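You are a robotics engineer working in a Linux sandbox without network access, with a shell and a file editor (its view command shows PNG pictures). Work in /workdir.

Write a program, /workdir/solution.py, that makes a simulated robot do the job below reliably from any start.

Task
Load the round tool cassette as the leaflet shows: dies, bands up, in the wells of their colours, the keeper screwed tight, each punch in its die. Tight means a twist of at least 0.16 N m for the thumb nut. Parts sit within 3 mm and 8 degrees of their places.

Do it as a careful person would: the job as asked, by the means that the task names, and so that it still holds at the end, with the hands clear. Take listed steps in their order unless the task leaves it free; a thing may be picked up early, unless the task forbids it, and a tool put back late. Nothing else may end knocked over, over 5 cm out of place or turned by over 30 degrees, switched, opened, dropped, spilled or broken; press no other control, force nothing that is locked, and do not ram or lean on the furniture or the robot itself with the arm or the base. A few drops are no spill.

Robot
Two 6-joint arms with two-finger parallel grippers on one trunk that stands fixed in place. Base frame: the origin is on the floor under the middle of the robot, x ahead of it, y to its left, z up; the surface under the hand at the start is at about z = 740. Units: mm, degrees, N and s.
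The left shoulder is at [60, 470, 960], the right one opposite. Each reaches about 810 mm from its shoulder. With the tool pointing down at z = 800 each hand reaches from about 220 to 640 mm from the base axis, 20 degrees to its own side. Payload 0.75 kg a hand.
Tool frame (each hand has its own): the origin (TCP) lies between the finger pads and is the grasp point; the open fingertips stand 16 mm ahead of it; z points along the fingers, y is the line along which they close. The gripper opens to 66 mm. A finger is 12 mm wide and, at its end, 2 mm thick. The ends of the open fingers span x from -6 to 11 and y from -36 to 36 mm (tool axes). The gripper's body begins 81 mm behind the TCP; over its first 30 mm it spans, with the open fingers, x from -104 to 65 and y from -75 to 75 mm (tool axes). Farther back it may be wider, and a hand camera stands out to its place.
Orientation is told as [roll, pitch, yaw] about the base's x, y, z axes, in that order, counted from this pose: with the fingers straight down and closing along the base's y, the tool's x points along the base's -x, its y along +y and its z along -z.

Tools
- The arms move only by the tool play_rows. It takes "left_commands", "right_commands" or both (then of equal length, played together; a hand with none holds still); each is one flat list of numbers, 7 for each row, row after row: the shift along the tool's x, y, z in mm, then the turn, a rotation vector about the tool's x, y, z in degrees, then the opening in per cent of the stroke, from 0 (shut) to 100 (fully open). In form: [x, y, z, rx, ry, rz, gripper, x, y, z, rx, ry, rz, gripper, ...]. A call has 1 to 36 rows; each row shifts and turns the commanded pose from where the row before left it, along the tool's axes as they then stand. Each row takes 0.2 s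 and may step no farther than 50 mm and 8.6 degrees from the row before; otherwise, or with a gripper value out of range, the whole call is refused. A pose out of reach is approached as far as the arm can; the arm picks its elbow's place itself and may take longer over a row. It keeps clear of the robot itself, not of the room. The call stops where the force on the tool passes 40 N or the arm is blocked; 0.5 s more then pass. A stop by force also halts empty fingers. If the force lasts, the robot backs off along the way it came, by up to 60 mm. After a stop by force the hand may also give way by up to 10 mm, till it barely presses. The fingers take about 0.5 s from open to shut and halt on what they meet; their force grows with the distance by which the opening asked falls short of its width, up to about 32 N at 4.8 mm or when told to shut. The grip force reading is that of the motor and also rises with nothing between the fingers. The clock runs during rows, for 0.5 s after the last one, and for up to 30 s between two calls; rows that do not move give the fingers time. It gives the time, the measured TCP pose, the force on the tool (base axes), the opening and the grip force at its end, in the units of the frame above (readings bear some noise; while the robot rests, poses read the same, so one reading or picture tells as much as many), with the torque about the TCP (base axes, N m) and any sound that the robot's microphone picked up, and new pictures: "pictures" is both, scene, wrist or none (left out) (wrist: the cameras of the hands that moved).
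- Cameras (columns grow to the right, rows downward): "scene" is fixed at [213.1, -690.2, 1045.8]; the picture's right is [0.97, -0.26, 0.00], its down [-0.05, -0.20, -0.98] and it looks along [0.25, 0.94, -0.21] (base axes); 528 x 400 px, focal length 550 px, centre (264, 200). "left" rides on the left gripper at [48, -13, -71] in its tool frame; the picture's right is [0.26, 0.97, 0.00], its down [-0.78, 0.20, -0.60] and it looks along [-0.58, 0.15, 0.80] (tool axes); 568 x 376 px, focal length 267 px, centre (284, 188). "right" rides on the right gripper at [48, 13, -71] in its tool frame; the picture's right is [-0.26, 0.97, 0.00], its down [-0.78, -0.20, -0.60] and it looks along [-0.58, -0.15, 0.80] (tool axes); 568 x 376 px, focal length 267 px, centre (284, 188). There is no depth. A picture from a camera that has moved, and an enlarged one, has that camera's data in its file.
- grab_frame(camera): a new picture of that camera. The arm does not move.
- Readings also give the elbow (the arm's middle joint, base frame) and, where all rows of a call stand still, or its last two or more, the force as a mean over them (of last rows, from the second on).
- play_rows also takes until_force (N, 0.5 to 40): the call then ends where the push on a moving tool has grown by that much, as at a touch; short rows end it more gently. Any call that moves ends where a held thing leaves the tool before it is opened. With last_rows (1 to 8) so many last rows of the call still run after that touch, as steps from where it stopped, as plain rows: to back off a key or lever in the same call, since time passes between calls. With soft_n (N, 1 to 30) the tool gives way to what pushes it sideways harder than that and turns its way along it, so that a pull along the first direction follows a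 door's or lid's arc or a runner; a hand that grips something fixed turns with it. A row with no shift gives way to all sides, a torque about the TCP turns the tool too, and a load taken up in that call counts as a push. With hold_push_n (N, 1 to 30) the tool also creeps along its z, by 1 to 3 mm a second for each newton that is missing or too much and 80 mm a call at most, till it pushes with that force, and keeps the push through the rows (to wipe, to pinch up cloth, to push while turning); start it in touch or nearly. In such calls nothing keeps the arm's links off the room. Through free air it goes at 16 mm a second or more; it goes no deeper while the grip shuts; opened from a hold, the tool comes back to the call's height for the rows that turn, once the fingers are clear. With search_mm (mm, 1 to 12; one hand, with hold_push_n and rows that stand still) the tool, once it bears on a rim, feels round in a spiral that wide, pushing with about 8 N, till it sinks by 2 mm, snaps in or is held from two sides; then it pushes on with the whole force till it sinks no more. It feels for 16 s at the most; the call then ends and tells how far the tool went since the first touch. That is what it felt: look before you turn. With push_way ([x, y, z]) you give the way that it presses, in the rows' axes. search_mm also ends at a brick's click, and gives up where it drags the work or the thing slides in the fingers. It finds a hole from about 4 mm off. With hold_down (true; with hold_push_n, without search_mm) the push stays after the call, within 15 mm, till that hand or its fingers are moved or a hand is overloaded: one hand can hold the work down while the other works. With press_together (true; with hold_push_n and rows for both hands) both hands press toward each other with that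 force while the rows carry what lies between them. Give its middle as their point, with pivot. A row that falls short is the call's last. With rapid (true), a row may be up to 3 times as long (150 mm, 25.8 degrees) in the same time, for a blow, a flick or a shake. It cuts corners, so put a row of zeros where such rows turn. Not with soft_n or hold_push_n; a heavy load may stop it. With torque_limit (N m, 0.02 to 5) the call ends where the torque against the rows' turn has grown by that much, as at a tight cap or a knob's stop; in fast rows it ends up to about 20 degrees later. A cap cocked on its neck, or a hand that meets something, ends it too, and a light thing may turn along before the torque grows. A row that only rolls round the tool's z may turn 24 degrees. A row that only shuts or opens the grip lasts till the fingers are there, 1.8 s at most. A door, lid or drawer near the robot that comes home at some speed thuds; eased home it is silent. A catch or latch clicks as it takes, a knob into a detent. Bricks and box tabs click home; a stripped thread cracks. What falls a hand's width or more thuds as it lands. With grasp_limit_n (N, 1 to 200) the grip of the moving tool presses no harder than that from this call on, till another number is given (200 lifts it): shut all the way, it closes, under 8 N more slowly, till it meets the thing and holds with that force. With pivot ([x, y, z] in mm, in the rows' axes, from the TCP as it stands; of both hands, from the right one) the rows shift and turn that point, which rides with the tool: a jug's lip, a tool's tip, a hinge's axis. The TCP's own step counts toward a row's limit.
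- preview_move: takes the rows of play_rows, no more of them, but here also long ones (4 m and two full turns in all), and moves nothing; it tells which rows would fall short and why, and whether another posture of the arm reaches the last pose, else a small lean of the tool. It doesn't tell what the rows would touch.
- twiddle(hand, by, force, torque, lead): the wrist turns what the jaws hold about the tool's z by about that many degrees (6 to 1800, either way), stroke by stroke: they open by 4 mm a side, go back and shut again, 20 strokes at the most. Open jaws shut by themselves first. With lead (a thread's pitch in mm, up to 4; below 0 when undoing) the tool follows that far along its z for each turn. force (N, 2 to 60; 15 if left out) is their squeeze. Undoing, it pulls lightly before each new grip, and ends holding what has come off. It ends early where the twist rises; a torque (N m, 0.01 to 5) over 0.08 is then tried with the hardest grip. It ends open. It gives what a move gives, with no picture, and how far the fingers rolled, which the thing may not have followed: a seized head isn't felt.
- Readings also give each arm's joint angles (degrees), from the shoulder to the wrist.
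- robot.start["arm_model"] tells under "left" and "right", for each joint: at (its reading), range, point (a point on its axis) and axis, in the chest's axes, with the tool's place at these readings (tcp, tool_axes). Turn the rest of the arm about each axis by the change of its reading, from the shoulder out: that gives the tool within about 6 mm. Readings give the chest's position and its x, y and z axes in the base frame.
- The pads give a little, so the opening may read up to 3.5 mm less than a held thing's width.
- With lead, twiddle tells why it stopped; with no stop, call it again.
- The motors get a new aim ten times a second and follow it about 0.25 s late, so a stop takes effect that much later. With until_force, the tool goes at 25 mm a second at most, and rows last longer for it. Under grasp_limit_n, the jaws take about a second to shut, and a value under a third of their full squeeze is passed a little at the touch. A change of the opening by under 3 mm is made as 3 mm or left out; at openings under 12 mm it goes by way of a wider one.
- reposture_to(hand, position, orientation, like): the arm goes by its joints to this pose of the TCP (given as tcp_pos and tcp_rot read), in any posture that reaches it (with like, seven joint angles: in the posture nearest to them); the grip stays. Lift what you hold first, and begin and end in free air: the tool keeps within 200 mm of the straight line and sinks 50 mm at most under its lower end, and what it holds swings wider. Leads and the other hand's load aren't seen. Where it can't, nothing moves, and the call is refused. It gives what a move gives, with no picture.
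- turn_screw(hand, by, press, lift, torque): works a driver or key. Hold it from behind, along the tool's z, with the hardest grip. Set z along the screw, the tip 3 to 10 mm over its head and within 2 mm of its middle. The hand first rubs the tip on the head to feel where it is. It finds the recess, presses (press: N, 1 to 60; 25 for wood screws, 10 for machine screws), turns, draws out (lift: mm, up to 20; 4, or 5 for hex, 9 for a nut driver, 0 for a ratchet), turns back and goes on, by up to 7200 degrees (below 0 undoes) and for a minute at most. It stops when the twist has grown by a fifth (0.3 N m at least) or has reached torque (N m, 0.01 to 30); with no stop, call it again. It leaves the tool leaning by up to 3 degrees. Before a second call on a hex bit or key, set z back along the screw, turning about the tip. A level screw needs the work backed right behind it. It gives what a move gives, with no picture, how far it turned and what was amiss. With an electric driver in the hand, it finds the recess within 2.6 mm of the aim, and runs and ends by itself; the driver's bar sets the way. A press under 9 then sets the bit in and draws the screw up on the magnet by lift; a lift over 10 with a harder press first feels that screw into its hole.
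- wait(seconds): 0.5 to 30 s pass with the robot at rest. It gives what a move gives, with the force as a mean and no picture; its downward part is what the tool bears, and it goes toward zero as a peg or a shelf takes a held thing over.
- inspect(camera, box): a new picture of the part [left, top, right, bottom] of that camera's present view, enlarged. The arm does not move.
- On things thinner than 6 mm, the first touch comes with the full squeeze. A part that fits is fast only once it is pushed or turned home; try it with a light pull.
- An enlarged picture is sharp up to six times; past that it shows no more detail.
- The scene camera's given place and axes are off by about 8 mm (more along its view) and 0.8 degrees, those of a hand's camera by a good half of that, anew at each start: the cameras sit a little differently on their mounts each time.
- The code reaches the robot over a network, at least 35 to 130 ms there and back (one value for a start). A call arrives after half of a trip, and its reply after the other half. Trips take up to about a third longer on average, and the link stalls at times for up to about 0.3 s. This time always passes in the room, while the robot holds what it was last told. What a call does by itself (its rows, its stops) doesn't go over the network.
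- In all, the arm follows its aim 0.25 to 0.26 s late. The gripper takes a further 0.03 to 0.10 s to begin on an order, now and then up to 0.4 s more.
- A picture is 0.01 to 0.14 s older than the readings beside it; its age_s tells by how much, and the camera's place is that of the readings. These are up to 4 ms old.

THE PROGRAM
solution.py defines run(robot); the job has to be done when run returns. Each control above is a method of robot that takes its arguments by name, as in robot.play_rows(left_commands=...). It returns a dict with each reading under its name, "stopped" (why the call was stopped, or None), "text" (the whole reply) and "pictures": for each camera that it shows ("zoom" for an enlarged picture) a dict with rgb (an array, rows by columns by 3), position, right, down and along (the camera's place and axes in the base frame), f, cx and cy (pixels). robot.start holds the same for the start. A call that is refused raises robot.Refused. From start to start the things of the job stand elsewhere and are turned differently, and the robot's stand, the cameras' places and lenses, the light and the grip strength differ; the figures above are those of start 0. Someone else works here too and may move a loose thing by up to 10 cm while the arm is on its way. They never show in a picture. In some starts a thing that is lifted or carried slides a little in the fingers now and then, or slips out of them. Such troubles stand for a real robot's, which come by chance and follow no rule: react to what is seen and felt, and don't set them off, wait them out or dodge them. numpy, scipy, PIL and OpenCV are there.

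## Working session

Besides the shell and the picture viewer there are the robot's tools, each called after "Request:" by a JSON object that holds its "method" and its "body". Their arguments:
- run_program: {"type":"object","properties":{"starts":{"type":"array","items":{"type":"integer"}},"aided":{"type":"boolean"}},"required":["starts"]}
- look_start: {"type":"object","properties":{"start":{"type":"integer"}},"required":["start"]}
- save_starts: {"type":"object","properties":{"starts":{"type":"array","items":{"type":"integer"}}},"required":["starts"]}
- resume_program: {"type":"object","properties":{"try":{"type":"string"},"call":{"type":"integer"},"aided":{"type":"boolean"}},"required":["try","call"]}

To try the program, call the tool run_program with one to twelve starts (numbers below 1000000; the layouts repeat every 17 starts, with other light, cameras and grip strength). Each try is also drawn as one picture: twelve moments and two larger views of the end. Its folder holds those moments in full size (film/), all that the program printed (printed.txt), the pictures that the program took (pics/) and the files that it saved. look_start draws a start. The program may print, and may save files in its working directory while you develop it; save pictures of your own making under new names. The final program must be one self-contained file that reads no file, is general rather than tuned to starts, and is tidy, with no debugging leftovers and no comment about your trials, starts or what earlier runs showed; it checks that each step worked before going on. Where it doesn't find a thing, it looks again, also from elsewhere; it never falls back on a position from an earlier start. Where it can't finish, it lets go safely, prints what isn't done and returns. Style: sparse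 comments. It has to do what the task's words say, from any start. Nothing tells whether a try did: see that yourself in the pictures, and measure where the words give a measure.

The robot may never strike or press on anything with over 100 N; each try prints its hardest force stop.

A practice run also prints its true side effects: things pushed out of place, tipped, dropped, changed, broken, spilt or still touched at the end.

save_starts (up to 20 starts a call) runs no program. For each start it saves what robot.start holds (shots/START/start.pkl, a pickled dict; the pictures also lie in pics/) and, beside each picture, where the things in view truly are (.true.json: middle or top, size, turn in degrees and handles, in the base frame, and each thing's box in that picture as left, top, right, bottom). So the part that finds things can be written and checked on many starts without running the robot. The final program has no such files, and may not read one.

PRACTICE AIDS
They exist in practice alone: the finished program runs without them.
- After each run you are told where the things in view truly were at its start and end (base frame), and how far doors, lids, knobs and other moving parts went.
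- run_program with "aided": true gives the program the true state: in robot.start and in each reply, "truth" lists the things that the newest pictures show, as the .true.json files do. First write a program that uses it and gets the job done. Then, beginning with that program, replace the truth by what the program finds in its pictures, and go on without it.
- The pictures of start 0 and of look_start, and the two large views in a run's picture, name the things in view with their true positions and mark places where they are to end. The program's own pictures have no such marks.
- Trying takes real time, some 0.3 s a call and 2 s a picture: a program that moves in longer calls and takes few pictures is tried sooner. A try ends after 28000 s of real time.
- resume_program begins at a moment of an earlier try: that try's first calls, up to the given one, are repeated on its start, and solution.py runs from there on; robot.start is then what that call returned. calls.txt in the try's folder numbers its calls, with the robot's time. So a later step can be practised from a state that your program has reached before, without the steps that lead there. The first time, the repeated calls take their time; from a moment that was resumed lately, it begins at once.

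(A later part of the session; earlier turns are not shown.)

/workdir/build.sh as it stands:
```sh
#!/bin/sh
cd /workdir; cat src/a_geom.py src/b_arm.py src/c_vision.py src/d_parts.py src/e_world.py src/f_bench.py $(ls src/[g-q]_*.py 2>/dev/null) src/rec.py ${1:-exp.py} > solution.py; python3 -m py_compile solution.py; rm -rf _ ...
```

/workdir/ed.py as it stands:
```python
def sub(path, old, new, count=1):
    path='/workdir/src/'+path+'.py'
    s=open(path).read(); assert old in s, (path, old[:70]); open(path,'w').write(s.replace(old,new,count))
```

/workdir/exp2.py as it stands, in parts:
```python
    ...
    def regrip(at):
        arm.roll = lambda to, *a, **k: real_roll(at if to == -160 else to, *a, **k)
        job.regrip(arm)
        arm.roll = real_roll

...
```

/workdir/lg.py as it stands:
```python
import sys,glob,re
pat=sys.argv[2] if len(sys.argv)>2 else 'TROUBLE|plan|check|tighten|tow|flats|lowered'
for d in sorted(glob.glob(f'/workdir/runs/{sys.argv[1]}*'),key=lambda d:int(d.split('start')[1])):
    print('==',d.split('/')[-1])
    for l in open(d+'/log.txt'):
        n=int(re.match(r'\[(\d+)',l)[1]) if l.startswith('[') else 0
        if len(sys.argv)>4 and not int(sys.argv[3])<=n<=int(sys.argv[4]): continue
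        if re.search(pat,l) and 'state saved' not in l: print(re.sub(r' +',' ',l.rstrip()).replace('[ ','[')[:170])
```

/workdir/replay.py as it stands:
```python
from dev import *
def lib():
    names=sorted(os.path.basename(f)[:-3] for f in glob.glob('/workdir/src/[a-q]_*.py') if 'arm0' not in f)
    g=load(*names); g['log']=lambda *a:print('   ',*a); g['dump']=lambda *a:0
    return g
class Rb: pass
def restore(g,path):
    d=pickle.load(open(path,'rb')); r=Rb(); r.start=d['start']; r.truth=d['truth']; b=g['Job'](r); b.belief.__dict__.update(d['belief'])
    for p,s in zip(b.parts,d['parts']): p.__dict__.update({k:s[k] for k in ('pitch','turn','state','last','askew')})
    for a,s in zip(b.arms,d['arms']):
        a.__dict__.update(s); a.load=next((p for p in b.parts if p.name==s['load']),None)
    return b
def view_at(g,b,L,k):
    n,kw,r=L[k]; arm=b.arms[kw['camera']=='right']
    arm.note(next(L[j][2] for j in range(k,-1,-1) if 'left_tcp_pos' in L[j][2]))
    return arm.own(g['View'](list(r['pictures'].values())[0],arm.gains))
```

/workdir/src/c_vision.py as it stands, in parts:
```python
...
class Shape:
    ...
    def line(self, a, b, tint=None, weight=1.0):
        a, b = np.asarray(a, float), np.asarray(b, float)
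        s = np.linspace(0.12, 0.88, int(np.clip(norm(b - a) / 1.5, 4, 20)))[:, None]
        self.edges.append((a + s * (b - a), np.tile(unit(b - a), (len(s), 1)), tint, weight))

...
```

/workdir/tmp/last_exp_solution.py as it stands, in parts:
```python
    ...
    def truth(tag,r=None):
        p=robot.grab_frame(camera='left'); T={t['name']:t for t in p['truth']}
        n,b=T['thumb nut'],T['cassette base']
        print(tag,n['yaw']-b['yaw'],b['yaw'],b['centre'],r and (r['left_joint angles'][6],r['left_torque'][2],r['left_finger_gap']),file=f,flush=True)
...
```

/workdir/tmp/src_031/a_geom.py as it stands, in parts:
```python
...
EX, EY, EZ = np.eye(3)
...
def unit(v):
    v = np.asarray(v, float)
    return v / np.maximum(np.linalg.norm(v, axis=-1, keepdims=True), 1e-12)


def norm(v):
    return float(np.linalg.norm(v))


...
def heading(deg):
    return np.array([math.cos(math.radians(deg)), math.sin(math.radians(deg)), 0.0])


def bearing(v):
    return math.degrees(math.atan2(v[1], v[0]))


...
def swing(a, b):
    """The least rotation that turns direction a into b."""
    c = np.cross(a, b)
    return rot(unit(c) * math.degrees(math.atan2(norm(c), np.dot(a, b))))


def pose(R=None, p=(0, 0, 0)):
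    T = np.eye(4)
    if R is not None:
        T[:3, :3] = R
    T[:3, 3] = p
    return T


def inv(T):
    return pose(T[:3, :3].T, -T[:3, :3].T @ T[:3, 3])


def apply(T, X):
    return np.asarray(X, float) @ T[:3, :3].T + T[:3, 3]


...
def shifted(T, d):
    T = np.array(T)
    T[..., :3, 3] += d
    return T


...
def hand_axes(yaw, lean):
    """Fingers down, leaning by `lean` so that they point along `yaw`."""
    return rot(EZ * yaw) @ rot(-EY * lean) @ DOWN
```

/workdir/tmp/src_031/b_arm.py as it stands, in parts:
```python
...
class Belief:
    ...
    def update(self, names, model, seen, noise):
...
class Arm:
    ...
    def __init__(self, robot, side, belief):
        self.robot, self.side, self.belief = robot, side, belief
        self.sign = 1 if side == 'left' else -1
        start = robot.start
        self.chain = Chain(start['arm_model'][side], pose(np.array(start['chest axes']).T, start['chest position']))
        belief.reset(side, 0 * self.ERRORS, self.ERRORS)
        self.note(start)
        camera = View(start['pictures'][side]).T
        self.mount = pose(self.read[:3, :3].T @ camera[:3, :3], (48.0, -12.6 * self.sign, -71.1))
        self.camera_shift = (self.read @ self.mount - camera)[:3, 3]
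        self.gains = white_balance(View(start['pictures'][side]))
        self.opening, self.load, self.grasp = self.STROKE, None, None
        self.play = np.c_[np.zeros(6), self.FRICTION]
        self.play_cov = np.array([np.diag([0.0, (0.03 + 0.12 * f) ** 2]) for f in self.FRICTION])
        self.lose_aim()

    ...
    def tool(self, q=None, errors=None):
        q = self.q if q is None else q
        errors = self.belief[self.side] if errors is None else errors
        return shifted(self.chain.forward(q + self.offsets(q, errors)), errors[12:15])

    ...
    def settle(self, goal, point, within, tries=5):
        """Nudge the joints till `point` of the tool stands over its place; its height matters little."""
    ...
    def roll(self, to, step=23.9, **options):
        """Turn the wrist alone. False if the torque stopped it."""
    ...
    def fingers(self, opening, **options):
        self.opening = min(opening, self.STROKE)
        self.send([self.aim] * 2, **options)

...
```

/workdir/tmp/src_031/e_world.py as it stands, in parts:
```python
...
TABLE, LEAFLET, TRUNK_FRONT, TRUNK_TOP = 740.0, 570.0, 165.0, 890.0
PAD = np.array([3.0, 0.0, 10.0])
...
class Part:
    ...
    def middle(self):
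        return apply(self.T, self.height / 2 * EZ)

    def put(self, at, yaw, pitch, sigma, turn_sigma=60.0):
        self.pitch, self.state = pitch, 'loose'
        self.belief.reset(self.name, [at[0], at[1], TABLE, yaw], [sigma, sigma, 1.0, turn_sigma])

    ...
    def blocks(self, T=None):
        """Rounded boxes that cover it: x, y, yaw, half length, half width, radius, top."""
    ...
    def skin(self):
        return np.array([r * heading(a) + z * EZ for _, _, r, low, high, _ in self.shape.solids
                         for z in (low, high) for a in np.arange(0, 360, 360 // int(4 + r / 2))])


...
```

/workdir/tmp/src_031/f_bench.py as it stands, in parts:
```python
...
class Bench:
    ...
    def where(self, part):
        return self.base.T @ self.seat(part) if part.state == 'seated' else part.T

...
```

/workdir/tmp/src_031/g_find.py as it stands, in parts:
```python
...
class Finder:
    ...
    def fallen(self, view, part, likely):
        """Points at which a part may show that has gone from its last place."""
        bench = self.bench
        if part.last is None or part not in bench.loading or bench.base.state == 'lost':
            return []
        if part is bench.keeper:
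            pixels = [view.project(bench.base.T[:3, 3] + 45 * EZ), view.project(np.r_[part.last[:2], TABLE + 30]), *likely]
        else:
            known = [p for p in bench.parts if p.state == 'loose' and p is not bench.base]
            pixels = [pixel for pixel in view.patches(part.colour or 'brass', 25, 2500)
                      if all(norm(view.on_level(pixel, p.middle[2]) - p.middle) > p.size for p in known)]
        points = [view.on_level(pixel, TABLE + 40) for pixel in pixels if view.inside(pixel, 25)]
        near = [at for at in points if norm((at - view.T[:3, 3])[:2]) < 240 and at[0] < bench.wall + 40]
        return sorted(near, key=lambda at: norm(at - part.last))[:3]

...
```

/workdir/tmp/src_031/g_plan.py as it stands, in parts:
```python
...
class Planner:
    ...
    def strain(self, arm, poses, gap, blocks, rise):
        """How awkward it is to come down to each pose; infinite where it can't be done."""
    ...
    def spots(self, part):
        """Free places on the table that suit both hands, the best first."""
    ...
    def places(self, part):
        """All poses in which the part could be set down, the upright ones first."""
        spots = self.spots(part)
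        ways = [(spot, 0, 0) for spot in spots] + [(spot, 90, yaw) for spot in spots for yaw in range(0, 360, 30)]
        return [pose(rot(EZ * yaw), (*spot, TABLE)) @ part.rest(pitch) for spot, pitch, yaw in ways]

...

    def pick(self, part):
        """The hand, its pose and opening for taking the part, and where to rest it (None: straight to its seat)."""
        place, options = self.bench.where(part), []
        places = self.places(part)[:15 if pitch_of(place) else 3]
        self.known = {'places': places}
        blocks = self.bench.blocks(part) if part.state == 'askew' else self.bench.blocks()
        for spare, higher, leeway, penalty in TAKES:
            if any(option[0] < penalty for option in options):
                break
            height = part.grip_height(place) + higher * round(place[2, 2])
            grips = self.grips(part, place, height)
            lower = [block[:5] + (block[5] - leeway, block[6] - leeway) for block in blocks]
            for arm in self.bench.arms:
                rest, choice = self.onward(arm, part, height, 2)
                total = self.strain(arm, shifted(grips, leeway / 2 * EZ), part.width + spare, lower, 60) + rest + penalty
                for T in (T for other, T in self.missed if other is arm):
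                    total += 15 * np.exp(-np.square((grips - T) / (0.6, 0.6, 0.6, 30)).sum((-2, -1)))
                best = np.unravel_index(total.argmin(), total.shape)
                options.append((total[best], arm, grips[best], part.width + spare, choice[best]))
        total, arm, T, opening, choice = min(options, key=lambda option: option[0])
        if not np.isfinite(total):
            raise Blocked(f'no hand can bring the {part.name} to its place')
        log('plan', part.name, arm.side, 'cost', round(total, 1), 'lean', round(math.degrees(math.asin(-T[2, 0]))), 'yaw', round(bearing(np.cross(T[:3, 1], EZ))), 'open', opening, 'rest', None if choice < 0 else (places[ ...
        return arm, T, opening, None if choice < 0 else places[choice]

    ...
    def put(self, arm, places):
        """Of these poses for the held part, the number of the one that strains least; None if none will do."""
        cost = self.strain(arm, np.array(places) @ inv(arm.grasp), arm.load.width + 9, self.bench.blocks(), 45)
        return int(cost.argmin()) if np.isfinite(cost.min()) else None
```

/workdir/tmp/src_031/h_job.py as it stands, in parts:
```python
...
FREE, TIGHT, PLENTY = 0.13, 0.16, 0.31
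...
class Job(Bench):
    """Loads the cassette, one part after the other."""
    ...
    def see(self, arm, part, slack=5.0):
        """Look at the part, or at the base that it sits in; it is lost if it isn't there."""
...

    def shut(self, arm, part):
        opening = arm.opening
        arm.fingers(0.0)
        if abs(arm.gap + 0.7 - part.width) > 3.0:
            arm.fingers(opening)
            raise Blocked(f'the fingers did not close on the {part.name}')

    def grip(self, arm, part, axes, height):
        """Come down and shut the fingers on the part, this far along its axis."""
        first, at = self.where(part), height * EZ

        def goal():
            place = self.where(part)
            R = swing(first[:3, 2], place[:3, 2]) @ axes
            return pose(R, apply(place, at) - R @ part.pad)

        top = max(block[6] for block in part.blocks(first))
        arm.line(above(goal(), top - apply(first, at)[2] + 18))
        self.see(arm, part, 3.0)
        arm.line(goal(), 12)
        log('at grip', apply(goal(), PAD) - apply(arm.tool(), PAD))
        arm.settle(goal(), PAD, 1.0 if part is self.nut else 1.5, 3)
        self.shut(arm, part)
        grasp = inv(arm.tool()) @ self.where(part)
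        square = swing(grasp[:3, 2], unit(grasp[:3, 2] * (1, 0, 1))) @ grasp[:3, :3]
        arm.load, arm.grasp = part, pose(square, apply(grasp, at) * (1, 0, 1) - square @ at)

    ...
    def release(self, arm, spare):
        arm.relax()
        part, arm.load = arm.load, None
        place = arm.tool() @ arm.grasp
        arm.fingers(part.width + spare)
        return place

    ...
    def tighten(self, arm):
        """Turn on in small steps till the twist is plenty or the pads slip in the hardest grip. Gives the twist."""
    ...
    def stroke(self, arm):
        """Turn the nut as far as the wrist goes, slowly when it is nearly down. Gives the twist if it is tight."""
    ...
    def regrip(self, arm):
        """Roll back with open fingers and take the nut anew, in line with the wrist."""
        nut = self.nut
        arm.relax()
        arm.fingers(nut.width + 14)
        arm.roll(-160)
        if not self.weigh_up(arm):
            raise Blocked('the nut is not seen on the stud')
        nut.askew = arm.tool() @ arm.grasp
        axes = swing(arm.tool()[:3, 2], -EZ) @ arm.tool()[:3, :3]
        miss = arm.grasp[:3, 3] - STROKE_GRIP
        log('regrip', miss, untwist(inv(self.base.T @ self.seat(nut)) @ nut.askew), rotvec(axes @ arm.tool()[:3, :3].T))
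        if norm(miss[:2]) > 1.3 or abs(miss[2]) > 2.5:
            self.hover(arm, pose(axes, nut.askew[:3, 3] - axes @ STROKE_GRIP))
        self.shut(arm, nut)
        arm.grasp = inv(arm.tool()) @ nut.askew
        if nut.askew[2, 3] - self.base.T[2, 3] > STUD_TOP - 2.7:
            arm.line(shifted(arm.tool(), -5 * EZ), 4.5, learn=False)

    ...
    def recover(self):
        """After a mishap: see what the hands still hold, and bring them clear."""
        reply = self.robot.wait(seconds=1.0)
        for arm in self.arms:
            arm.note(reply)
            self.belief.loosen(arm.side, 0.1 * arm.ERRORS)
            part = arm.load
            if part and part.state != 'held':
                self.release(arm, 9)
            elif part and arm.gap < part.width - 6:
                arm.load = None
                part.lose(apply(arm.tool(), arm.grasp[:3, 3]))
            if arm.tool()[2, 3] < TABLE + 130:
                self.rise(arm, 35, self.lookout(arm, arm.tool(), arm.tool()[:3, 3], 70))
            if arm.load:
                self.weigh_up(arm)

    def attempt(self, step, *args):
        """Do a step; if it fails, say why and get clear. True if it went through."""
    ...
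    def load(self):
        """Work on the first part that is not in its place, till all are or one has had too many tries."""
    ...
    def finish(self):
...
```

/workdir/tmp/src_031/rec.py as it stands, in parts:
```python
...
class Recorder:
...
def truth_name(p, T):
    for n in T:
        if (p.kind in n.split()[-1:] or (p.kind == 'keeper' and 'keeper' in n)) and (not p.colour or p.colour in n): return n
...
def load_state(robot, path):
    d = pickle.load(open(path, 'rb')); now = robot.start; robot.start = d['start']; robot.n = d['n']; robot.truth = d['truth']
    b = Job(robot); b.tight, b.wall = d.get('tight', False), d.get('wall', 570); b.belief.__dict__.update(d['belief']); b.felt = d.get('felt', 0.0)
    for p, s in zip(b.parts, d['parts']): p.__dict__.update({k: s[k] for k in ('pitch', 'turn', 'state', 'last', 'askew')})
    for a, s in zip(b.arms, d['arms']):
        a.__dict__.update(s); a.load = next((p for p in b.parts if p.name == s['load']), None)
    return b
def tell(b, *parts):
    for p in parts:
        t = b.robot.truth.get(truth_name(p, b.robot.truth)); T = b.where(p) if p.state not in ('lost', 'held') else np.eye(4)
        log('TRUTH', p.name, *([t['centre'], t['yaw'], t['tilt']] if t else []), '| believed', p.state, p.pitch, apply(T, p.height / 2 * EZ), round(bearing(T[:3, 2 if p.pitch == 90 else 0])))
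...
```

```bash
cd /workdir && cp -r src tmp/src_034 && python3 - <<'EOF'
from ed import sub
sub('h_job', "self.felt, self.tight = 0.0, False", "self.twists, self.tight = [], False")
sub('h_job', '''    def regrip(self, arm):
        """Roll back with open fingers and take the nut anew, in line with the wrist."""''', '''    def regrip(self, arm, angle):
        """Roll back to this angle with open fingers and take the nut anew, in line with the wrist."""''')
sub('h_job', '''        arm.fingers(nut.width + 14)
        arm.roll(-160)
''', '''        arm.fingers(nut.width + 14)
        arm.roll(angle)
''')
sub('h_job', '''        """Run the held nut down with strokes of the wrist. If the pads slip in tightening, do that twice."""''',
'''        """Run the held nut down with strokes of the wrist. The sooner the pads slip, the more grips it is tightened in."""''')
sub('h_job', "self.felt = 0.0 if fresh else self.felt", "self.twists = [] if fresh else self.twists")
sub('h_job', '''        for n in range(14):
            snug = self.felt >= TIGHT
            self.felt = self.tighten(arm) if snug else self.stroke(arm)
''', '''        for n in range(20):
            felt = self.tighten(arm) if self.twists else self.stroke(arm)
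            self.twists = self.twists + [felt] if felt >= FREE else []
''')
sub('h_job', '''            self.tight = self.felt >= (FREE if snug else PLENTY)
            if self.tight:
                print(f'The wrist reads a twist of {self.felt:.2f} N m at the nut.')
                break
            self.regrip(arm)
''', '''            self.tight = max(self.twists, default=0) >= max(PLENTY - 0.012 * (len(self.twists) - 1), TIGHT)
            if self.tight:
                print(f'The wrist reads a twist of {max(self.twists):.2f} N m at the nut.')
                break
            self.regrip(arm, -160 + 50 * (len(self.twists) % 4))
            tell(self, nut, self.base)
''')
sub('h_job', "while len(twists) < 9 and", "while len(twists) < 11 and")
sub('rec', "felt=b.felt", "twists=b.twists")
sub('rec', "b.felt = d.get('felt', 0.0)", "b.twists = d.get('twists', [])")
EOF
python3 lg.py 033_start203 'TRUTH blue punch|TROUBLE|TRUTH stand|plan' | cut -c1-220 | head -30; cat t13.py | head -60; ls runs/033_start203/state*
```

```text
== 033_start203
[57 63s] TRUTH stand [560.0, -85.0, 752.0] -90.0 0 | believed loose 0 [552.17 -79.14 752.43] -89
[57 63s] TRUTH blue punch [618.0, -88.0, 771.0] 4.0 0 | believed loose 0 [611.56 -80.91 771.01] -2
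[57 63s] plan red die left cost 0.9 lean 10 yaw -48 open 56.0 rest None
[78 87s] plan yellow die left cost 0.0 lean 0 yaw -32 open 56.0 rest None
[103 122s] plan blue die left cost 0.1 lean 0 yaw -41 open 56.0 rest None
[124 146s] plan keeper left cost 11.0 lean 35 yaw -30 open 37.0 rest None
[148 182s] plan nut left cost 2.6 lean 0 yaw -49 open 52.0 rest None
[227 358s] plan yellow punch right cost 6.2 lean 0 yaw 62 open 40.0 rest (array([270., -15., 740.]), 0)
[245 387s] plan yellow punch left cost 0.2 lean 0 yaw -70 open 40.0 rest None
[274 427s] plan red punch right cost 1.8 lean 20 yaw 80 open 40.0 rest None
[296 458s] plan blue punch right cost 6.2 lean 35 yaw 27 open 40.0 rest None
[303 471s] TROUBLE right hand: stopped in row 6 (right hand): the held thing left the tool; the commanded pose is now the measured one
[305 476s] TRUTH blue punch [689.0, -102.0, 749.0] -176.0 90 | believed lost 0 [0. 0. 31.] 0
[308 478s] TRUTH blue punch [689.0, -102.0, 749.0] -176.0 90 | believed loose 90 [687.52 -106.93 749. ] -87
[308 478s] TROUBLE no hand can bring the blue punch to its place
[309 483s] TRUTH blue punch [689.0, -102.0, 749.0] -176.0 90 | believed loose 90 [687.52 -106.93 749. ] -87
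[309 483s] TROUBLE no hand can bring the blue punch to its place
[310 488s] TRUTH blue punch [689.0, -102.0, 749.0] -176.0 90 | believed lost 90 [0. 0. 31.] 0
[337 524s] TRUTH blue punch [689.0, -102.0, 749.0] -176.0 90 | believed askew 90 [323.54 160.11 798.1 ] 150
[337 524s] plan blue punch left cost 1.2 lean 19 yaw -30 open 40.0 rest None
[340 529s] TROUBLE the blue punch is not seen where it was left
[341 532s] TRUTH blue punch [689.0, -102.0, 749.0] -176.0 90 | believed lost 90 [0. 0. 31.] 0
[364 564s] TRUTH blue punch [689.0, -102.0, 749.0] -176.0 90 | believed askew 90 [336.08 163.35 779.27] -44
[364 564s] plan blue punch left cost 49.5 lean -28 yaw -81 open 29.0 rest (array([270., -15., 749.]), 90)
[367 574s] plan blue punch left cost 61.5 lean -48 yaw 5 open 26.0 rest (array([270., -15., 749.]), 90)
[370 584s] plan blue punch left cost 46.0 lean 62 yaw -126 open 29.0 rest (array([270., -15., 749.]), 90)
[376 598s] TROUBLE the blue punch is not seen where it was left
[378 603s] TRUTH blue punch [689.0, -102.0, 749.0] -176.0 90 | believed lost 90 [0. 0. 31.] 0
[466 733s] TRUTH blue punch [689.0, -102.0, 749.0] -176.0 90 | believed askew 90 [346.14 163.9 786.04] -54
from replay import *
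import time
from t10 import truth
g=lib(); globals().update(g)
def tn(p,T):
    for n in T:
        if (p.kind in n.split()[-1:] or (p.kind == 'keeper' and 'keeper' in n)) and (not p.colour or p.colour in n): return n
out=[]
g['log']=lambda *a:out.append(f"{a[1][0]+a[1].split()[-1][:2]}:{a[2][0]}{a[4]}/{a[6]}{'R%d'%a[-1][1] if a[-1] is not None else ''}")
for s in map(int,sys.argv[1:]) if sys.argv[1:] else range(17):
    r=Rb(); r.start=pickle.load(open(f'shots/{s}/start.pkl','rb')); b=Job(r); T=truth(s); P=b.planner; out.clear()
    for p in b.parts:
        n=tn(p,T)
        if n is None: print('missing',p.name); continue
        t=T[n]
        if t['tilt']>10:
            yaw={5:48,14:151}[s]; p.put(np.array(t['centre'])-31*heading(yaw),yaw,90,1)
        else: p.put(t['centre'],t['yaw'],0,1)
    t0=time.time()
    for p in b.loading:
        if p.state=='lost': continue
        try:
            if p is b.nut and P.berth() is not None:
                d=P.berth(); out.append(f'TOW{d[:2].round()}{P.hold(b.keeper,50)[0].side}'); b.belief.x[b.belief.slots['base'][:2]]+=d[:2]
            b.wall = max([LEAFLET] + [apply(b.where(q), q.skin())[:,0].max()+5 for q in (b.base, p)])
            P.pick(p)
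        except Blocked as e: out.append('!!'+p.name)
        p.state='seated'
    print(s,*out,round(time.time()-t0,1))
runs/033_start203/state_057.pkl
runs/033_start203/state_065.pkl
runs/033_start203/state_078.pkl
runs/033_start203/state_086.pkl
runs/033_start203/state_103.pkl
runs/033_start203/state_111.pkl
runs/033_start203/state_124.pkl
runs/033_start203/state_134.pkl
runs/033_start203/state_148.pkl
runs/033_start203/state_158.pkl
runs/033_start203/state_227.pkl
runs/033_start203/state_245.pkl
runs/033_start203/state_254.pkl
runs/033_start203/state_274.pkl
runs/033_start203/state_283.pkl
runs/033_start203/state_296.pkl
runs/033_start203/state_305.pkl
runs/033_start203/state_308.pkl
runs/033_start203/state_309.pkl
runs/033_start203/state_310.pkl
runs/033_start203/state_337.pkl
runs/033_start203/state_341.pkl
runs/033_start203/state_364.pkl
runs/033_start203/state_378.pkl
runs/033_start203/state_466.pkl
runs/033_start203/state_471.pkl
runs/033_start203/state_604.pkl
runs/033_start203/state_738.pkl
```

```bash
cd /workdir && grep -n "width" src/*.py | grep -v "^src/e_world" && python3 - <<'EOF'
from ed import sub
sub('b_arm', "self.opening, self.load, self.grasp = self.STROKE, None, None", "self.opening, self.load, self.grasp, self.span = self.STROKE, None, None, 0.0")
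sub('h_job', '''    def shut(self, arm, part):
        opening = arm.opening
        arm.fingers(0.0)
        if abs(arm.gap + 0.7 - part.width) > 3.0:
''', '''    def shut(self, arm, part, span):
        opening, arm.span = arm.opening, span
        arm.fingers(0.0)
        if abs(arm.gap + 0.7 - span) > 3.0:
''')
sub('h_job', '''        first, at = self.where(part), height * EZ

''', '''        first, at = self.where(part), height * EZ
        by_ends = abs(axes[:, 1] @ first[:3, 2]) > 0.7

''')
sub('h_job', '''        self.see(arm, part, 3.0)
        arm.line(goal(), 12)
''', '''        self.see(arm, part, 3.0)
        if by_ends:
            arm.line(shifted(goal(), (part.radius + 9) * EZ), 8)
            arm.settle(shifted(goal(), (part.radius + 9) * EZ), PAD, 0.8)
        arm.line(goal(), 12)
''')
sub('h_job', '''        self.shut(arm, part)
        grasp = inv(arm.tool()) @ self.where(part)
        square = swing(grasp[:3, 2], unit(grasp[:3, 2] * (1, 0, 1))) @ grasp[:3, :3]
''', '''        self.shut(arm, part, part.height if by_ends else part.width)
        grasp = inv(arm.tool()) @ self.where(part)
        square = swing(grasp[:3, 2], unit(grasp[:3, 2] * (EY if by_ends else 1 - EY))) @ grasp[:3, :3]
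''')
sub('h_job', '''        part, arm.load = arm.load, None
        place = arm.tool() @ arm.grasp
        arm.fingers(part.width + spare)
''', '''        place, arm.load = arm.tool() @ arm.grasp, None
        arm.fingers(arm.span + spare)
''')
sub('h_job', "        self.shut(arm, nut)\n", "        self.shut(arm, nut, nut.width)\n")
sub('h_job', "elif part and arm.gap < part.width - 6:", "elif part and arm.gap < arm.span - 6:")
sub('g_plan', "arm.load.width + 9, self.bench.blocks(), 45)", "arm.span + 9, self.bench.blocks(), 45)")
sub('g_plan', "for spot in spots for yaw in range(0, 360, 30)]", "for spot in spots for yaw in range(-180, 180, 30)]")
sub('g_plan', '''    def pick(self, part):
''', '''    def by_ends(self, arm, part, T):
        """The least strain in taking a part that lies on its side by its ends, and the tool's pose for it."""
        axes = [hand_axes(bearing(T[:3, 2]) + side, lean) for side in (90, -90) for lean in range(0, 61, 5)]
        grips = np.array([pose(R, apply(T, part.height / 2 * EZ) - R @ part.pad) for R in axes])
        cost = self.strain(arm, grips, arm.STROKE, self.bench.blocks(part), 60)
        return cost.min(), grips[cost.argmin()]

    def pick(self, part):
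''')
sub('g_plan', '''        total, arm, T, opening, choice = min(options, key=lambda option: option[0])
''', '''        for arm in self.bench.arms if part.state == 'loose' and part.pitch == 90 else ():
            cost, T = self.by_ends(arm, part, place)
            options.append((cost + 60, arm, T, arm.STROKE, len(self.spots(part))))
        total, arm, T, opening, choice = min(options, key=lambda option: option[0])
''')
sub('g_find', '''        near = [at for at in points if norm((at - view.T[:3, 3])[:2]) < 240 and at[0] < bench.wall + 40]
''', '''        near = [at for at in points if norm((at - view.T[:3, 3])[:2]) < 240 and norm((at - part.last)[:2]) < 200
                and at[0] < bench.wall + 40]
''')
EOF
cat > exp2.py <<'EOF'


def run(robot):
    job = load_state(Recorder(robot), '/workdir/runs/033_start203/state_308.pkl')
    job.load()
    job.finish()
EOF
./build.sh exp2.py
cat > t41.py <<'EOF'
from replay import *
g=lib(); globals().update(g)
g['log']=lambda *a:None
d=pickle.load(open('runs/033_start203/state_308.pkl','rb'))
r=Rb(); r.start=d['start']; b=Job(r); b.belief.__dict__.update(d['belief'])
for p, s in zip(b.parts, d['parts']): p.__dict__.update({k: s[k] for k in ('pitch', 'turn', 'state', 'last', 'askew')})
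p=b.punches['blue']
for x,y in ((689,-102),(720,-102),(660,-102),(640,0),(680,0),(640,100),(680,100),(700,200),(700,-250),(630,-90),(215,0),(190,100),(230,-200),(200,350)):
    row=[]
    for yaw in range(-87,273,30):
        p.put(np.array([x,y,0])-31*heading(yaw),yaw,90,1)
        b.wall = max([LEAFLET] + [apply(b.where(q), q.skin())[:,0].max()+5 for q in (b.base, p)])
        try:
            arm,T,op,rest=b.planner.pick(p); row.append(arm.side[0]+('E' if op==66 else 's')+'%2d'%round(math.degrees(math.asin(-T[2,0]))))
        except Blocked: row.append('----')
    print(x,y,*row,flush=True)
EOF
time python3 t41.py
```

```text
src/c_vision.py:171:            for at, width in bores:
src/c_vision.py:172:                through &= np.maximum(*(np.linalg.norm(o + t[:, None] * d[:, :2] - at, axis=1) for t in (enter, leave))) > width
src/g_plan.py:45:        cost = 1.5 * self.strain(arm, self.grips(part, T, height), part.width + 9, bench.blocks(part), 60)
src/g_plan.py:89:            self.known[key] = self.strain(arm, grips, part.width + 16, self.bench.blocks(part), 60).min(1, keepdims=True)
src/g_plan.py:121:                total = self.strain(arm, shifted(grips, leeway / 2 * EZ), part.width + spare, lower, 60) + rest + penalty
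src/g_plan.py:125:                options.append((total[best], arm, grips[best], part.width + spare, choice[best]))
src/g_plan.py:135:        costs = [self.strain(arm, grips, part.width + 12, self.bench.blocks(), 60) for arm in self.bench.arms]
src/g_plan.py:158:        cost = self.strain(arm, np.array(places) @ inv(arm.grasp), arm.load.width + 9, self.bench.blocks(), 45)
src/h_job.py:52:        if abs(arm.gap + 0.7 - part.width) > 3.0:
src/h_job.py:107:        arm.fingers(part.width + spare)
src/h_job.py:228:        while len(twists) < 11 and arm.gap > self.nut.width - 2:
src/h_job.py:241:        while arm.q[5] < 145 and arm.gap > self.nut.width - 2:
src/h_job.py:254:        arm.fingers(nut.width + 14)
src/h_job.py:300:        if not self.approach(arm, part, T, part.width + 12):
src/h_job.py:345:            elif part and arm.gap < part.width - 6:
src/rec.py:2:np.set_printoptions(precision=2, suppress=True, linewidth=200)
689 -102 ---- ---- ---- ---- ---- ---- ---- ---- ---- ---- ---- ----
720 -102 ---- ---- ---- ---- ---- ---- ---- ---- ---- ---- ---- ----
660 -102 ---- rE40 ---- ---- rs35 ---- ---- rE40 ---- rs-34 rs40 rs49
640 0 ---- ---- ---- ---- ---- ---- ---- ---- ---- ---- ---- ----
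680 0 ---- ---- ---- ---- ---- ---- ---- ---- ---- ---- ---- ----
640 100 lE50 ls35 ls35 ls34 lE40 lE35 lE50 ls50 ls-40 ls50 lE40 lE35
680 100 ---- ---- ---- ---- ---- ---- ---- ---- ls49 ---- ---- ----
700 200 lE40 ls34 ls35 ls40 ---- lE35 lE40 ls55 ls40 ls50 ---- lE35
700 -250 rE35 rE30 rs29 rs30 rs30 rs29 rE35 rE30 rs-29 rs-35 rs-35 rs-34
630 -90 rE40 ---- ---- rs29 rs30 rs35 rE40 ---- ---- rs-35 rs30 rs-40
215 0 rE35 rs50 ls-30 ls-30 ls45 ls55 rE35 rs25 rs-20 rs-15 ls35 ls29
190 100 ---- ---- ls-35 ls40 ls50 rE40 ---- ---- ls40 ls35 ls40 rE40
230 -200 rs15 rs-30 rs-30 rs-30 rs-30 rs-35 rs15 rs25 rs-10 rs-10 rs-10 rs-5
200 350 ---- ls-39 ls-35 ls-35 ls-35 ---- ---- lE40 ls-30 ls-25 ls-30 ----
real	6m38.495s
user	6m30.052s
sys	0m8.443s
```

```bash
cd /workdir && cat > exp3.py <<'EOF'


def run(robot):
    job = Job(Recorder(robot))
    job.attempt(job.begin)
    part = next(p for p in job.punches.values() if p.pitch == 90)
    plain = job.planner.by_ends
    job.planner.by_ends = lambda *a: (plain(*a)[0] - 100, plain(*a)[1])
    for k in range(4):
        ok = job.attempt(job.advance, part)
        t = job.robot.truth[truth_name(part, job.robot.truth)]
        print(k, ok, part.state, t['centre'], t['tilt'], part.middle.round())
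        if part.state == 'lost':
            job.attempt(job.search, part)
    job.planner.by_ends = plain
    job.attempt(job.advance, part)
    print(part.state, part.pitch)
    job.finish()
EOF
./build.sh exp3.py
```

```text
(no output)
```

Request:
{"method": "run_program", "body": {"starts": [5,14,22,31], "aided": true}}

```text
start 5: the program ran to its end; ended at 180 s after 141 calls; force stops 0; side effects: none; picture: runs/037_start5/film.png
truly, at the start (base frame, mm): cassette base middle [490.0, 58.0, 769.0], turned -91.0 degrees; red upsetting die middle [403.0, 274.0, 753.0], turned -59.0 degrees; red upsetting punch middle [535.0, -35.0, 771.0], turned 68.0 degrees; yellow hexagon die middle [547.0, 220.0, 753.0], turned 98.0 degrees; yellow hexagon punch middle [635.0, -66.0, 749.0], turned 135.0 degrees; blue piercing die middle [321.0, 139.0, 753.0], turned -144.0 degrees; blue piercing punch middle [527.0, 151.0, 771.0], turned -65.0 degrees; keeper disc middle [366.0, -212.0, 748.0], turned 141.0 degrees; thumb nut middle [333.0, 24.0, 748.0], turned 5.0 degrees; punch stand middle [601.0, -167.0, 752.0], turned -75.0 degrees; carbide segment middle [395.0, -387.0, 754.0], turned 110.0 degrees; carbide segment middle [460.0, -387.0, 754.0], turned -110.0 degrees; carbide segment middle [525.0, -387.0, 754.0], turned 40.0 degrees; carbide segment middle [395.0, -445.0, 754.0], turned -10.0 degrees
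truly, at the end (base frame, mm): cassette base middle [490.0, 58.0, 769.0], turned -91.0 degrees; red upsetting die middle [403.0, 274.0, 753.0], turned -59.0 degrees; red upsetting punch middle [535.0, -35.0, 771.0], turned 68.0 degrees; yellow hexagon die middle [547.0, 220.0, 753.0], turned 98.0 degrees; yellow hexagon punch middle [294.0, -105.0, 749.0], turned -150.0 degrees; blue piercing die middle [321.0, 139.0, 753.0], turned -144.0 degrees; blue piercing punch middle [527.0, 151.0, 771.0], turned -65.0 degrees; keeper disc middle [366.0, -212.0, 748.0], turned 141.0 degrees; thumb nut middle [333.0, 24.0, 748.0], turned 5.0 degrees; carbide segment middle [395.0, -445.0, 754.0], turned -10.0 degrees; carbide segment middle [395.0, -387.0, 754.0], turned 110.0 degrees; carbide segment middle [460.0, -445.0, 754.0], turned 10.0 degrees; carbide segment middle [460.0, -387.0, 754.0], turned -110.0 degrees; flanged casing middle [465.0, -570.0, 757.0], turned -90.0 degrees; carbide segment middle [525.0, -445.0, 754.0], turned 175.0 degrees; carbide segment middle [525.0, -387.0, 754.0], turned 40.0 degrees
0 True loose [295.0, -106.0, 749.0] 90 [ 289. -100.  749.]
1 True loose [251.0, -91.0, 749.0] 90 [245. -88. 750.]
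2 True loose [252.0, -92.0, 749.0] 90 [244. -88. 749.]
3 True loose [252.0, -94.0, 749.0] 90 [244. -90. 749.]
loose 90
Not done: red die, yellow die, blue die, keeper, nut, yellow punch, red punch, blue punch

start 14: the program ran to its end; ended at 129 s after 108 calls; force stops 0; side effects: none; picture: runs/037_start14/film.png
truly, at the start (base frame, mm): cassette base middle [430.0, 64.0, 769.0], turned 97.0 degrees; red upsetting die middle [303.0, 124.0, 753.0], turned 157.0 degrees; red upsetting punch middle [552.0, 54.0, 771.0], turned 16.0 degrees; yellow hexagon die middle [549.0, 212.0, 753.0], turned 72.0 degrees; yellow hexagon punch middle [583.0, -121.0, 771.0], turned -61.0 degrees; blue piercing die middle [606.0, 46.0, 753.0], turned -172.0 degrees; blue piercing punch middle [457.0, -135.0, 749.0], turned -117.0 degrees; keeper disc middle [344.0, -105.0, 748.0], turned -121.0 degrees; thumb nut middle [454.0, -249.0, 748.0], turned 77.0 degrees; carbide segment middle [345.0, -387.0, 754.0], turned 110.0 degrees; carbide segment middle [410.0, -387.0, 754.0], turned -110.0 degrees; punch stand middle [515.0, -129.0, 752.0], turned -96.0 degrees; carbide segment middle [475.0, -387.0, 754.0], turned 40.0 degrees; carbide segment middle [345.0, -445.0, 754.0], turned -10.0 degrees; carbide segment middle [410.0, -445.0, 754.0], turned 10.0 degrees; carbide segment middle [475.0, -445.0, 754.0], turned 175.0 degrees
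truly, at the end (base frame, mm): cassette base middle [430.0, 64.0, 769.0], turned 97.0 degrees; red upsetting die middle [303.0, 124.0, 753.0], turned 157.0 degrees; red upsetting punch middle [552.0, 54.0, 771.0], turned 16.0 degrees; yellow hexagon die middle [549.0, 212.0, 753.0], turned 72.0 degrees; yellow hexagon punch middle [583.0, -121.0, 771.0], turned -61.0 degrees; blue piercing die middle [606.0, 46.0, 753.0], turned -172.0 degrees; blue piercing punch middle [268.0, 16.0, 771.0], turned 81.0 degrees; keeper disc middle [344.0, -105.0, 748.0], turned -121.0 degrees; thumb nut middle [454.0, -249.0, 748.0], turned 77.0 degrees; carbide segment middle [345.0, -445.0, 754.0], turned -10.0 degrees; carbide segment middle [345.0, -387.0, 754.0], turned 110.0 degrees; carbide segment middle [410.0, -445.0, 754.0], turned 10.0 degrees; carbide segment middle [410.0, -387.0, 754.0], turned -110.0 degrees; flanged casing middle [415.0, -570.0, 757.0], turned -90.0 degrees; carbide segment middle [475.0, -445.0, 754.0], turned 175.0 degrees; carbide segment middle [475.0, -387.0, 754.0], turned 40.0 degrees
0 True held [454.0, -134.0, 789.0] 90 [ 459. -135.  749.]
1 True askew [444.0, 93.0, 777.0] 0 [445.  91. 777.]
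2 True held [441.0, 96.0, 830.0] 1 [ 485. -148.  771.]
3 True askew [445.0, 93.0, 777.0] 0 [444.  93. 784.]
held 0
Not done: red die, yellow die, blue die, keeper, nut, yellow punch, red punch, blue punch

start 22: the program ran to its end; ended at 731 s after 564 calls; force stops 0; side effects: cas punch yellow on the floor; picture: runs/037_start22/film.png
truly, at the start (base frame, mm): cassette base middle [490.0, 58.0, 769.0], turned -91.0 degrees; red upsetting die middle [403.0, 274.0, 753.0], turned -59.0 degrees; red upsetting punch middle [535.0, -35.0, 771.0], turned 68.0 degrees; yellow hexagon die middle [547.0, 220.0, 753.0], turned 98.0 degrees; yellow hexagon punch middle [635.0, -66.0, 749.0], turned 135.0 degrees; blue piercing die middle [321.0, 139.0, 753.0], turned -144.0 degrees; blue piercing punch middle [527.0, 151.0, 771.0], turned -65.0 degrees; keeper disc middle [366.0, -212.0, 748.0], turned 141.0 degrees; thumb nut middle [333.0, 24.0, 748.0], turned 5.0 degrees; carbide segment middle [395.0, -387.0, 754.0], turned 110.0 degrees
truly, at the end (base frame, mm): cassette base middle [490.0, 58.0, 769.0], turned -91.0 degrees; red upsetting die middle [403.0, 274.0, 753.0], turned -59.0 degrees; red upsetting punch middle [535.0, -35.0, 771.0], turned 68.0 degrees; yellow hexagon die middle [547.0, 220.0, 753.0], turned 98.0 degrees; blue piercing die middle [321.0, 139.0, 753.0], turned -144.0 degrees; blue piercing punch middle [527.0, 151.0, 771.0], turned -65.0 degrees; keeper disc middle [366.0, -212.0, 748.0], turned 141.0 degrees; thumb nut middle [333.0, 24.0, 748.0], turned 5.0 degrees; carbide segment middle [395.0, -445.0, 754.0], turned -10.0 degrees; carbide segment middle [395.0, -387.0, 754.0], turned 110.0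 degrees; carbide segment middle [460.0, -445.0, 754.0], turned 10.0 degrees; carbide segment middle [460.0, -387.0, 754.0], turned -110.0 degrees; flanged casing middle [465.0, -570.0, 757.0], turned -90.0 degrees; carbide segment middle [525.0, -445.0, 754.0], turned 175.0 degrees; carbide segment middle [525.0, -387.0, 754.0], turned 40.0 degrees
0 True loose [293.0, -108.0, 749.0] 90 [ 289. -101.  749.]
the yellow punch is not where it was
1 False lost [228.0, -86.0, 9.0] 90 [244. -89. 749.]
the yellow punch is not where it was
2 False lost [228.0, -86.0, 9.0] 90 [ 667. -108.  771.]
the yellow punch is not where it was
3 False lost [228.0, -86.0, 9.0] 90 [ 672. -104.  771.]
the yellow punch is not where it was
lost 0
Not done: red die, yellow die, blue die, keeper, nut, yellow punch (not found), red punch, blue punch

start 31: the program ran to its end; ended at 178 s after 138 calls; force stops 0; side effects: none; picture: runs/037_start31/film.png
truly, at the start (base frame, mm): cassette base middle [430.0, 64.0, 769.0], turned 97.0 degrees; red upsetting die middle [303.0, 124.0, 753.0], turned 157.0 degrees; red upsetting punch middle [552.0, 54.0, 771.0], turned 16.0 degrees; yellow hexagon die middle [549.0, 213.0, 753.0], turned 72.0 degrees; yellow hexagon punch middle [583.0, -120.0, 771.0], turned -61.0 degrees; blue piercing die middle [606.0, 46.0, 753.0], turned -172.0 degrees; blue piercing punch middle [457.0, -135.0, 749.0], turned -117.0 degrees; keeper disc middle [344.0, -105.0, 748.0], turned -121.0 degrees; thumb nut middle [454.0, -249.0, 748.0], turned 77.0 degrees; punch stand middle [516.0, -128.0, 752.0], turned -96.0 degrees; carbide segment middle [345.0, -387.0, 754.0], turned 110.0 degrees; carbide segment middle [410.0, -387.0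, 754.0], turned -110.0 degrees; carbide segment middle [475.0, -387.0, 754.0], turned 40.0 degrees; carbide segment middle [345.0, -445.0, 754.0], turned -10.0 degrees; carbide segment middle [410.0, -445.0, 754.0], turned 10.0 degrees; carbide segment middle [475.0, -445.0, 754.0], turned 175.0 degrees
truly, at the end (base frame, mm): cassette base middle [430.0, 64.0, 769.0], turned 97.0 degrees; red upsetting die middle [303.0, 124.0, 753.0], turned 157.0 degrees; red upsetting punch middle [552.0, 54.0, 771.0], turned 16.0 degrees; yellow hexagon die middle [549.0, 213.0, 753.0], turned 72.0 degrees; yellow hexagon punch middle [583.0, -120.0, 771.0], turned -61.0 degrees; blue piercing die middle [606.0, 46.0, 753.0], turned -172.0 degrees; blue piercing punch middle [272.0, 16.0, 771.0], turned 91.0 degrees; keeper disc middle [344.0, -105.0, 748.0], turned -121.0 degrees; thumb nut middle [454.0, -249.0, 748.0], turned 77.0 degrees; carbide segment middle [345.0, -445.0, 754.0], turned -10.0 degrees; carbide segment middle [345.0, -387.0, 754.0], turned 110.0 degrees; carbide segment middle [410.0, -445.0, 754.0], turned 10.0 degrees; carbide segment middle [410.0, -387.0, 754.0], turned -110.0 degrees; flanged casing middle [415.0, -570.0, 757.0], turned -90.0 degrees; carbide segment middle [475.0, -445.0, 754.0], turned 175.0 degrees; carbide segment middle [475.0, -387.0, 754.0], turned 40.0 degrees
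0 True held [457.0, -134.0, 788.0] 90 [ 457. -134.  749.]
1 True askew [442.0, 94.0, 777.0] 0 [441.  95. 777.]
2 True held [441.0, 96.0, 832.0] 1 [ 483. -149.  771.]
3 True askew [441.0, 97.0, 777.0] 0 [439.  96. 782.]
held 0
Not done: red die, yellow die, blue die, keeper, nut, yellow punch, red punch, blue punch
```

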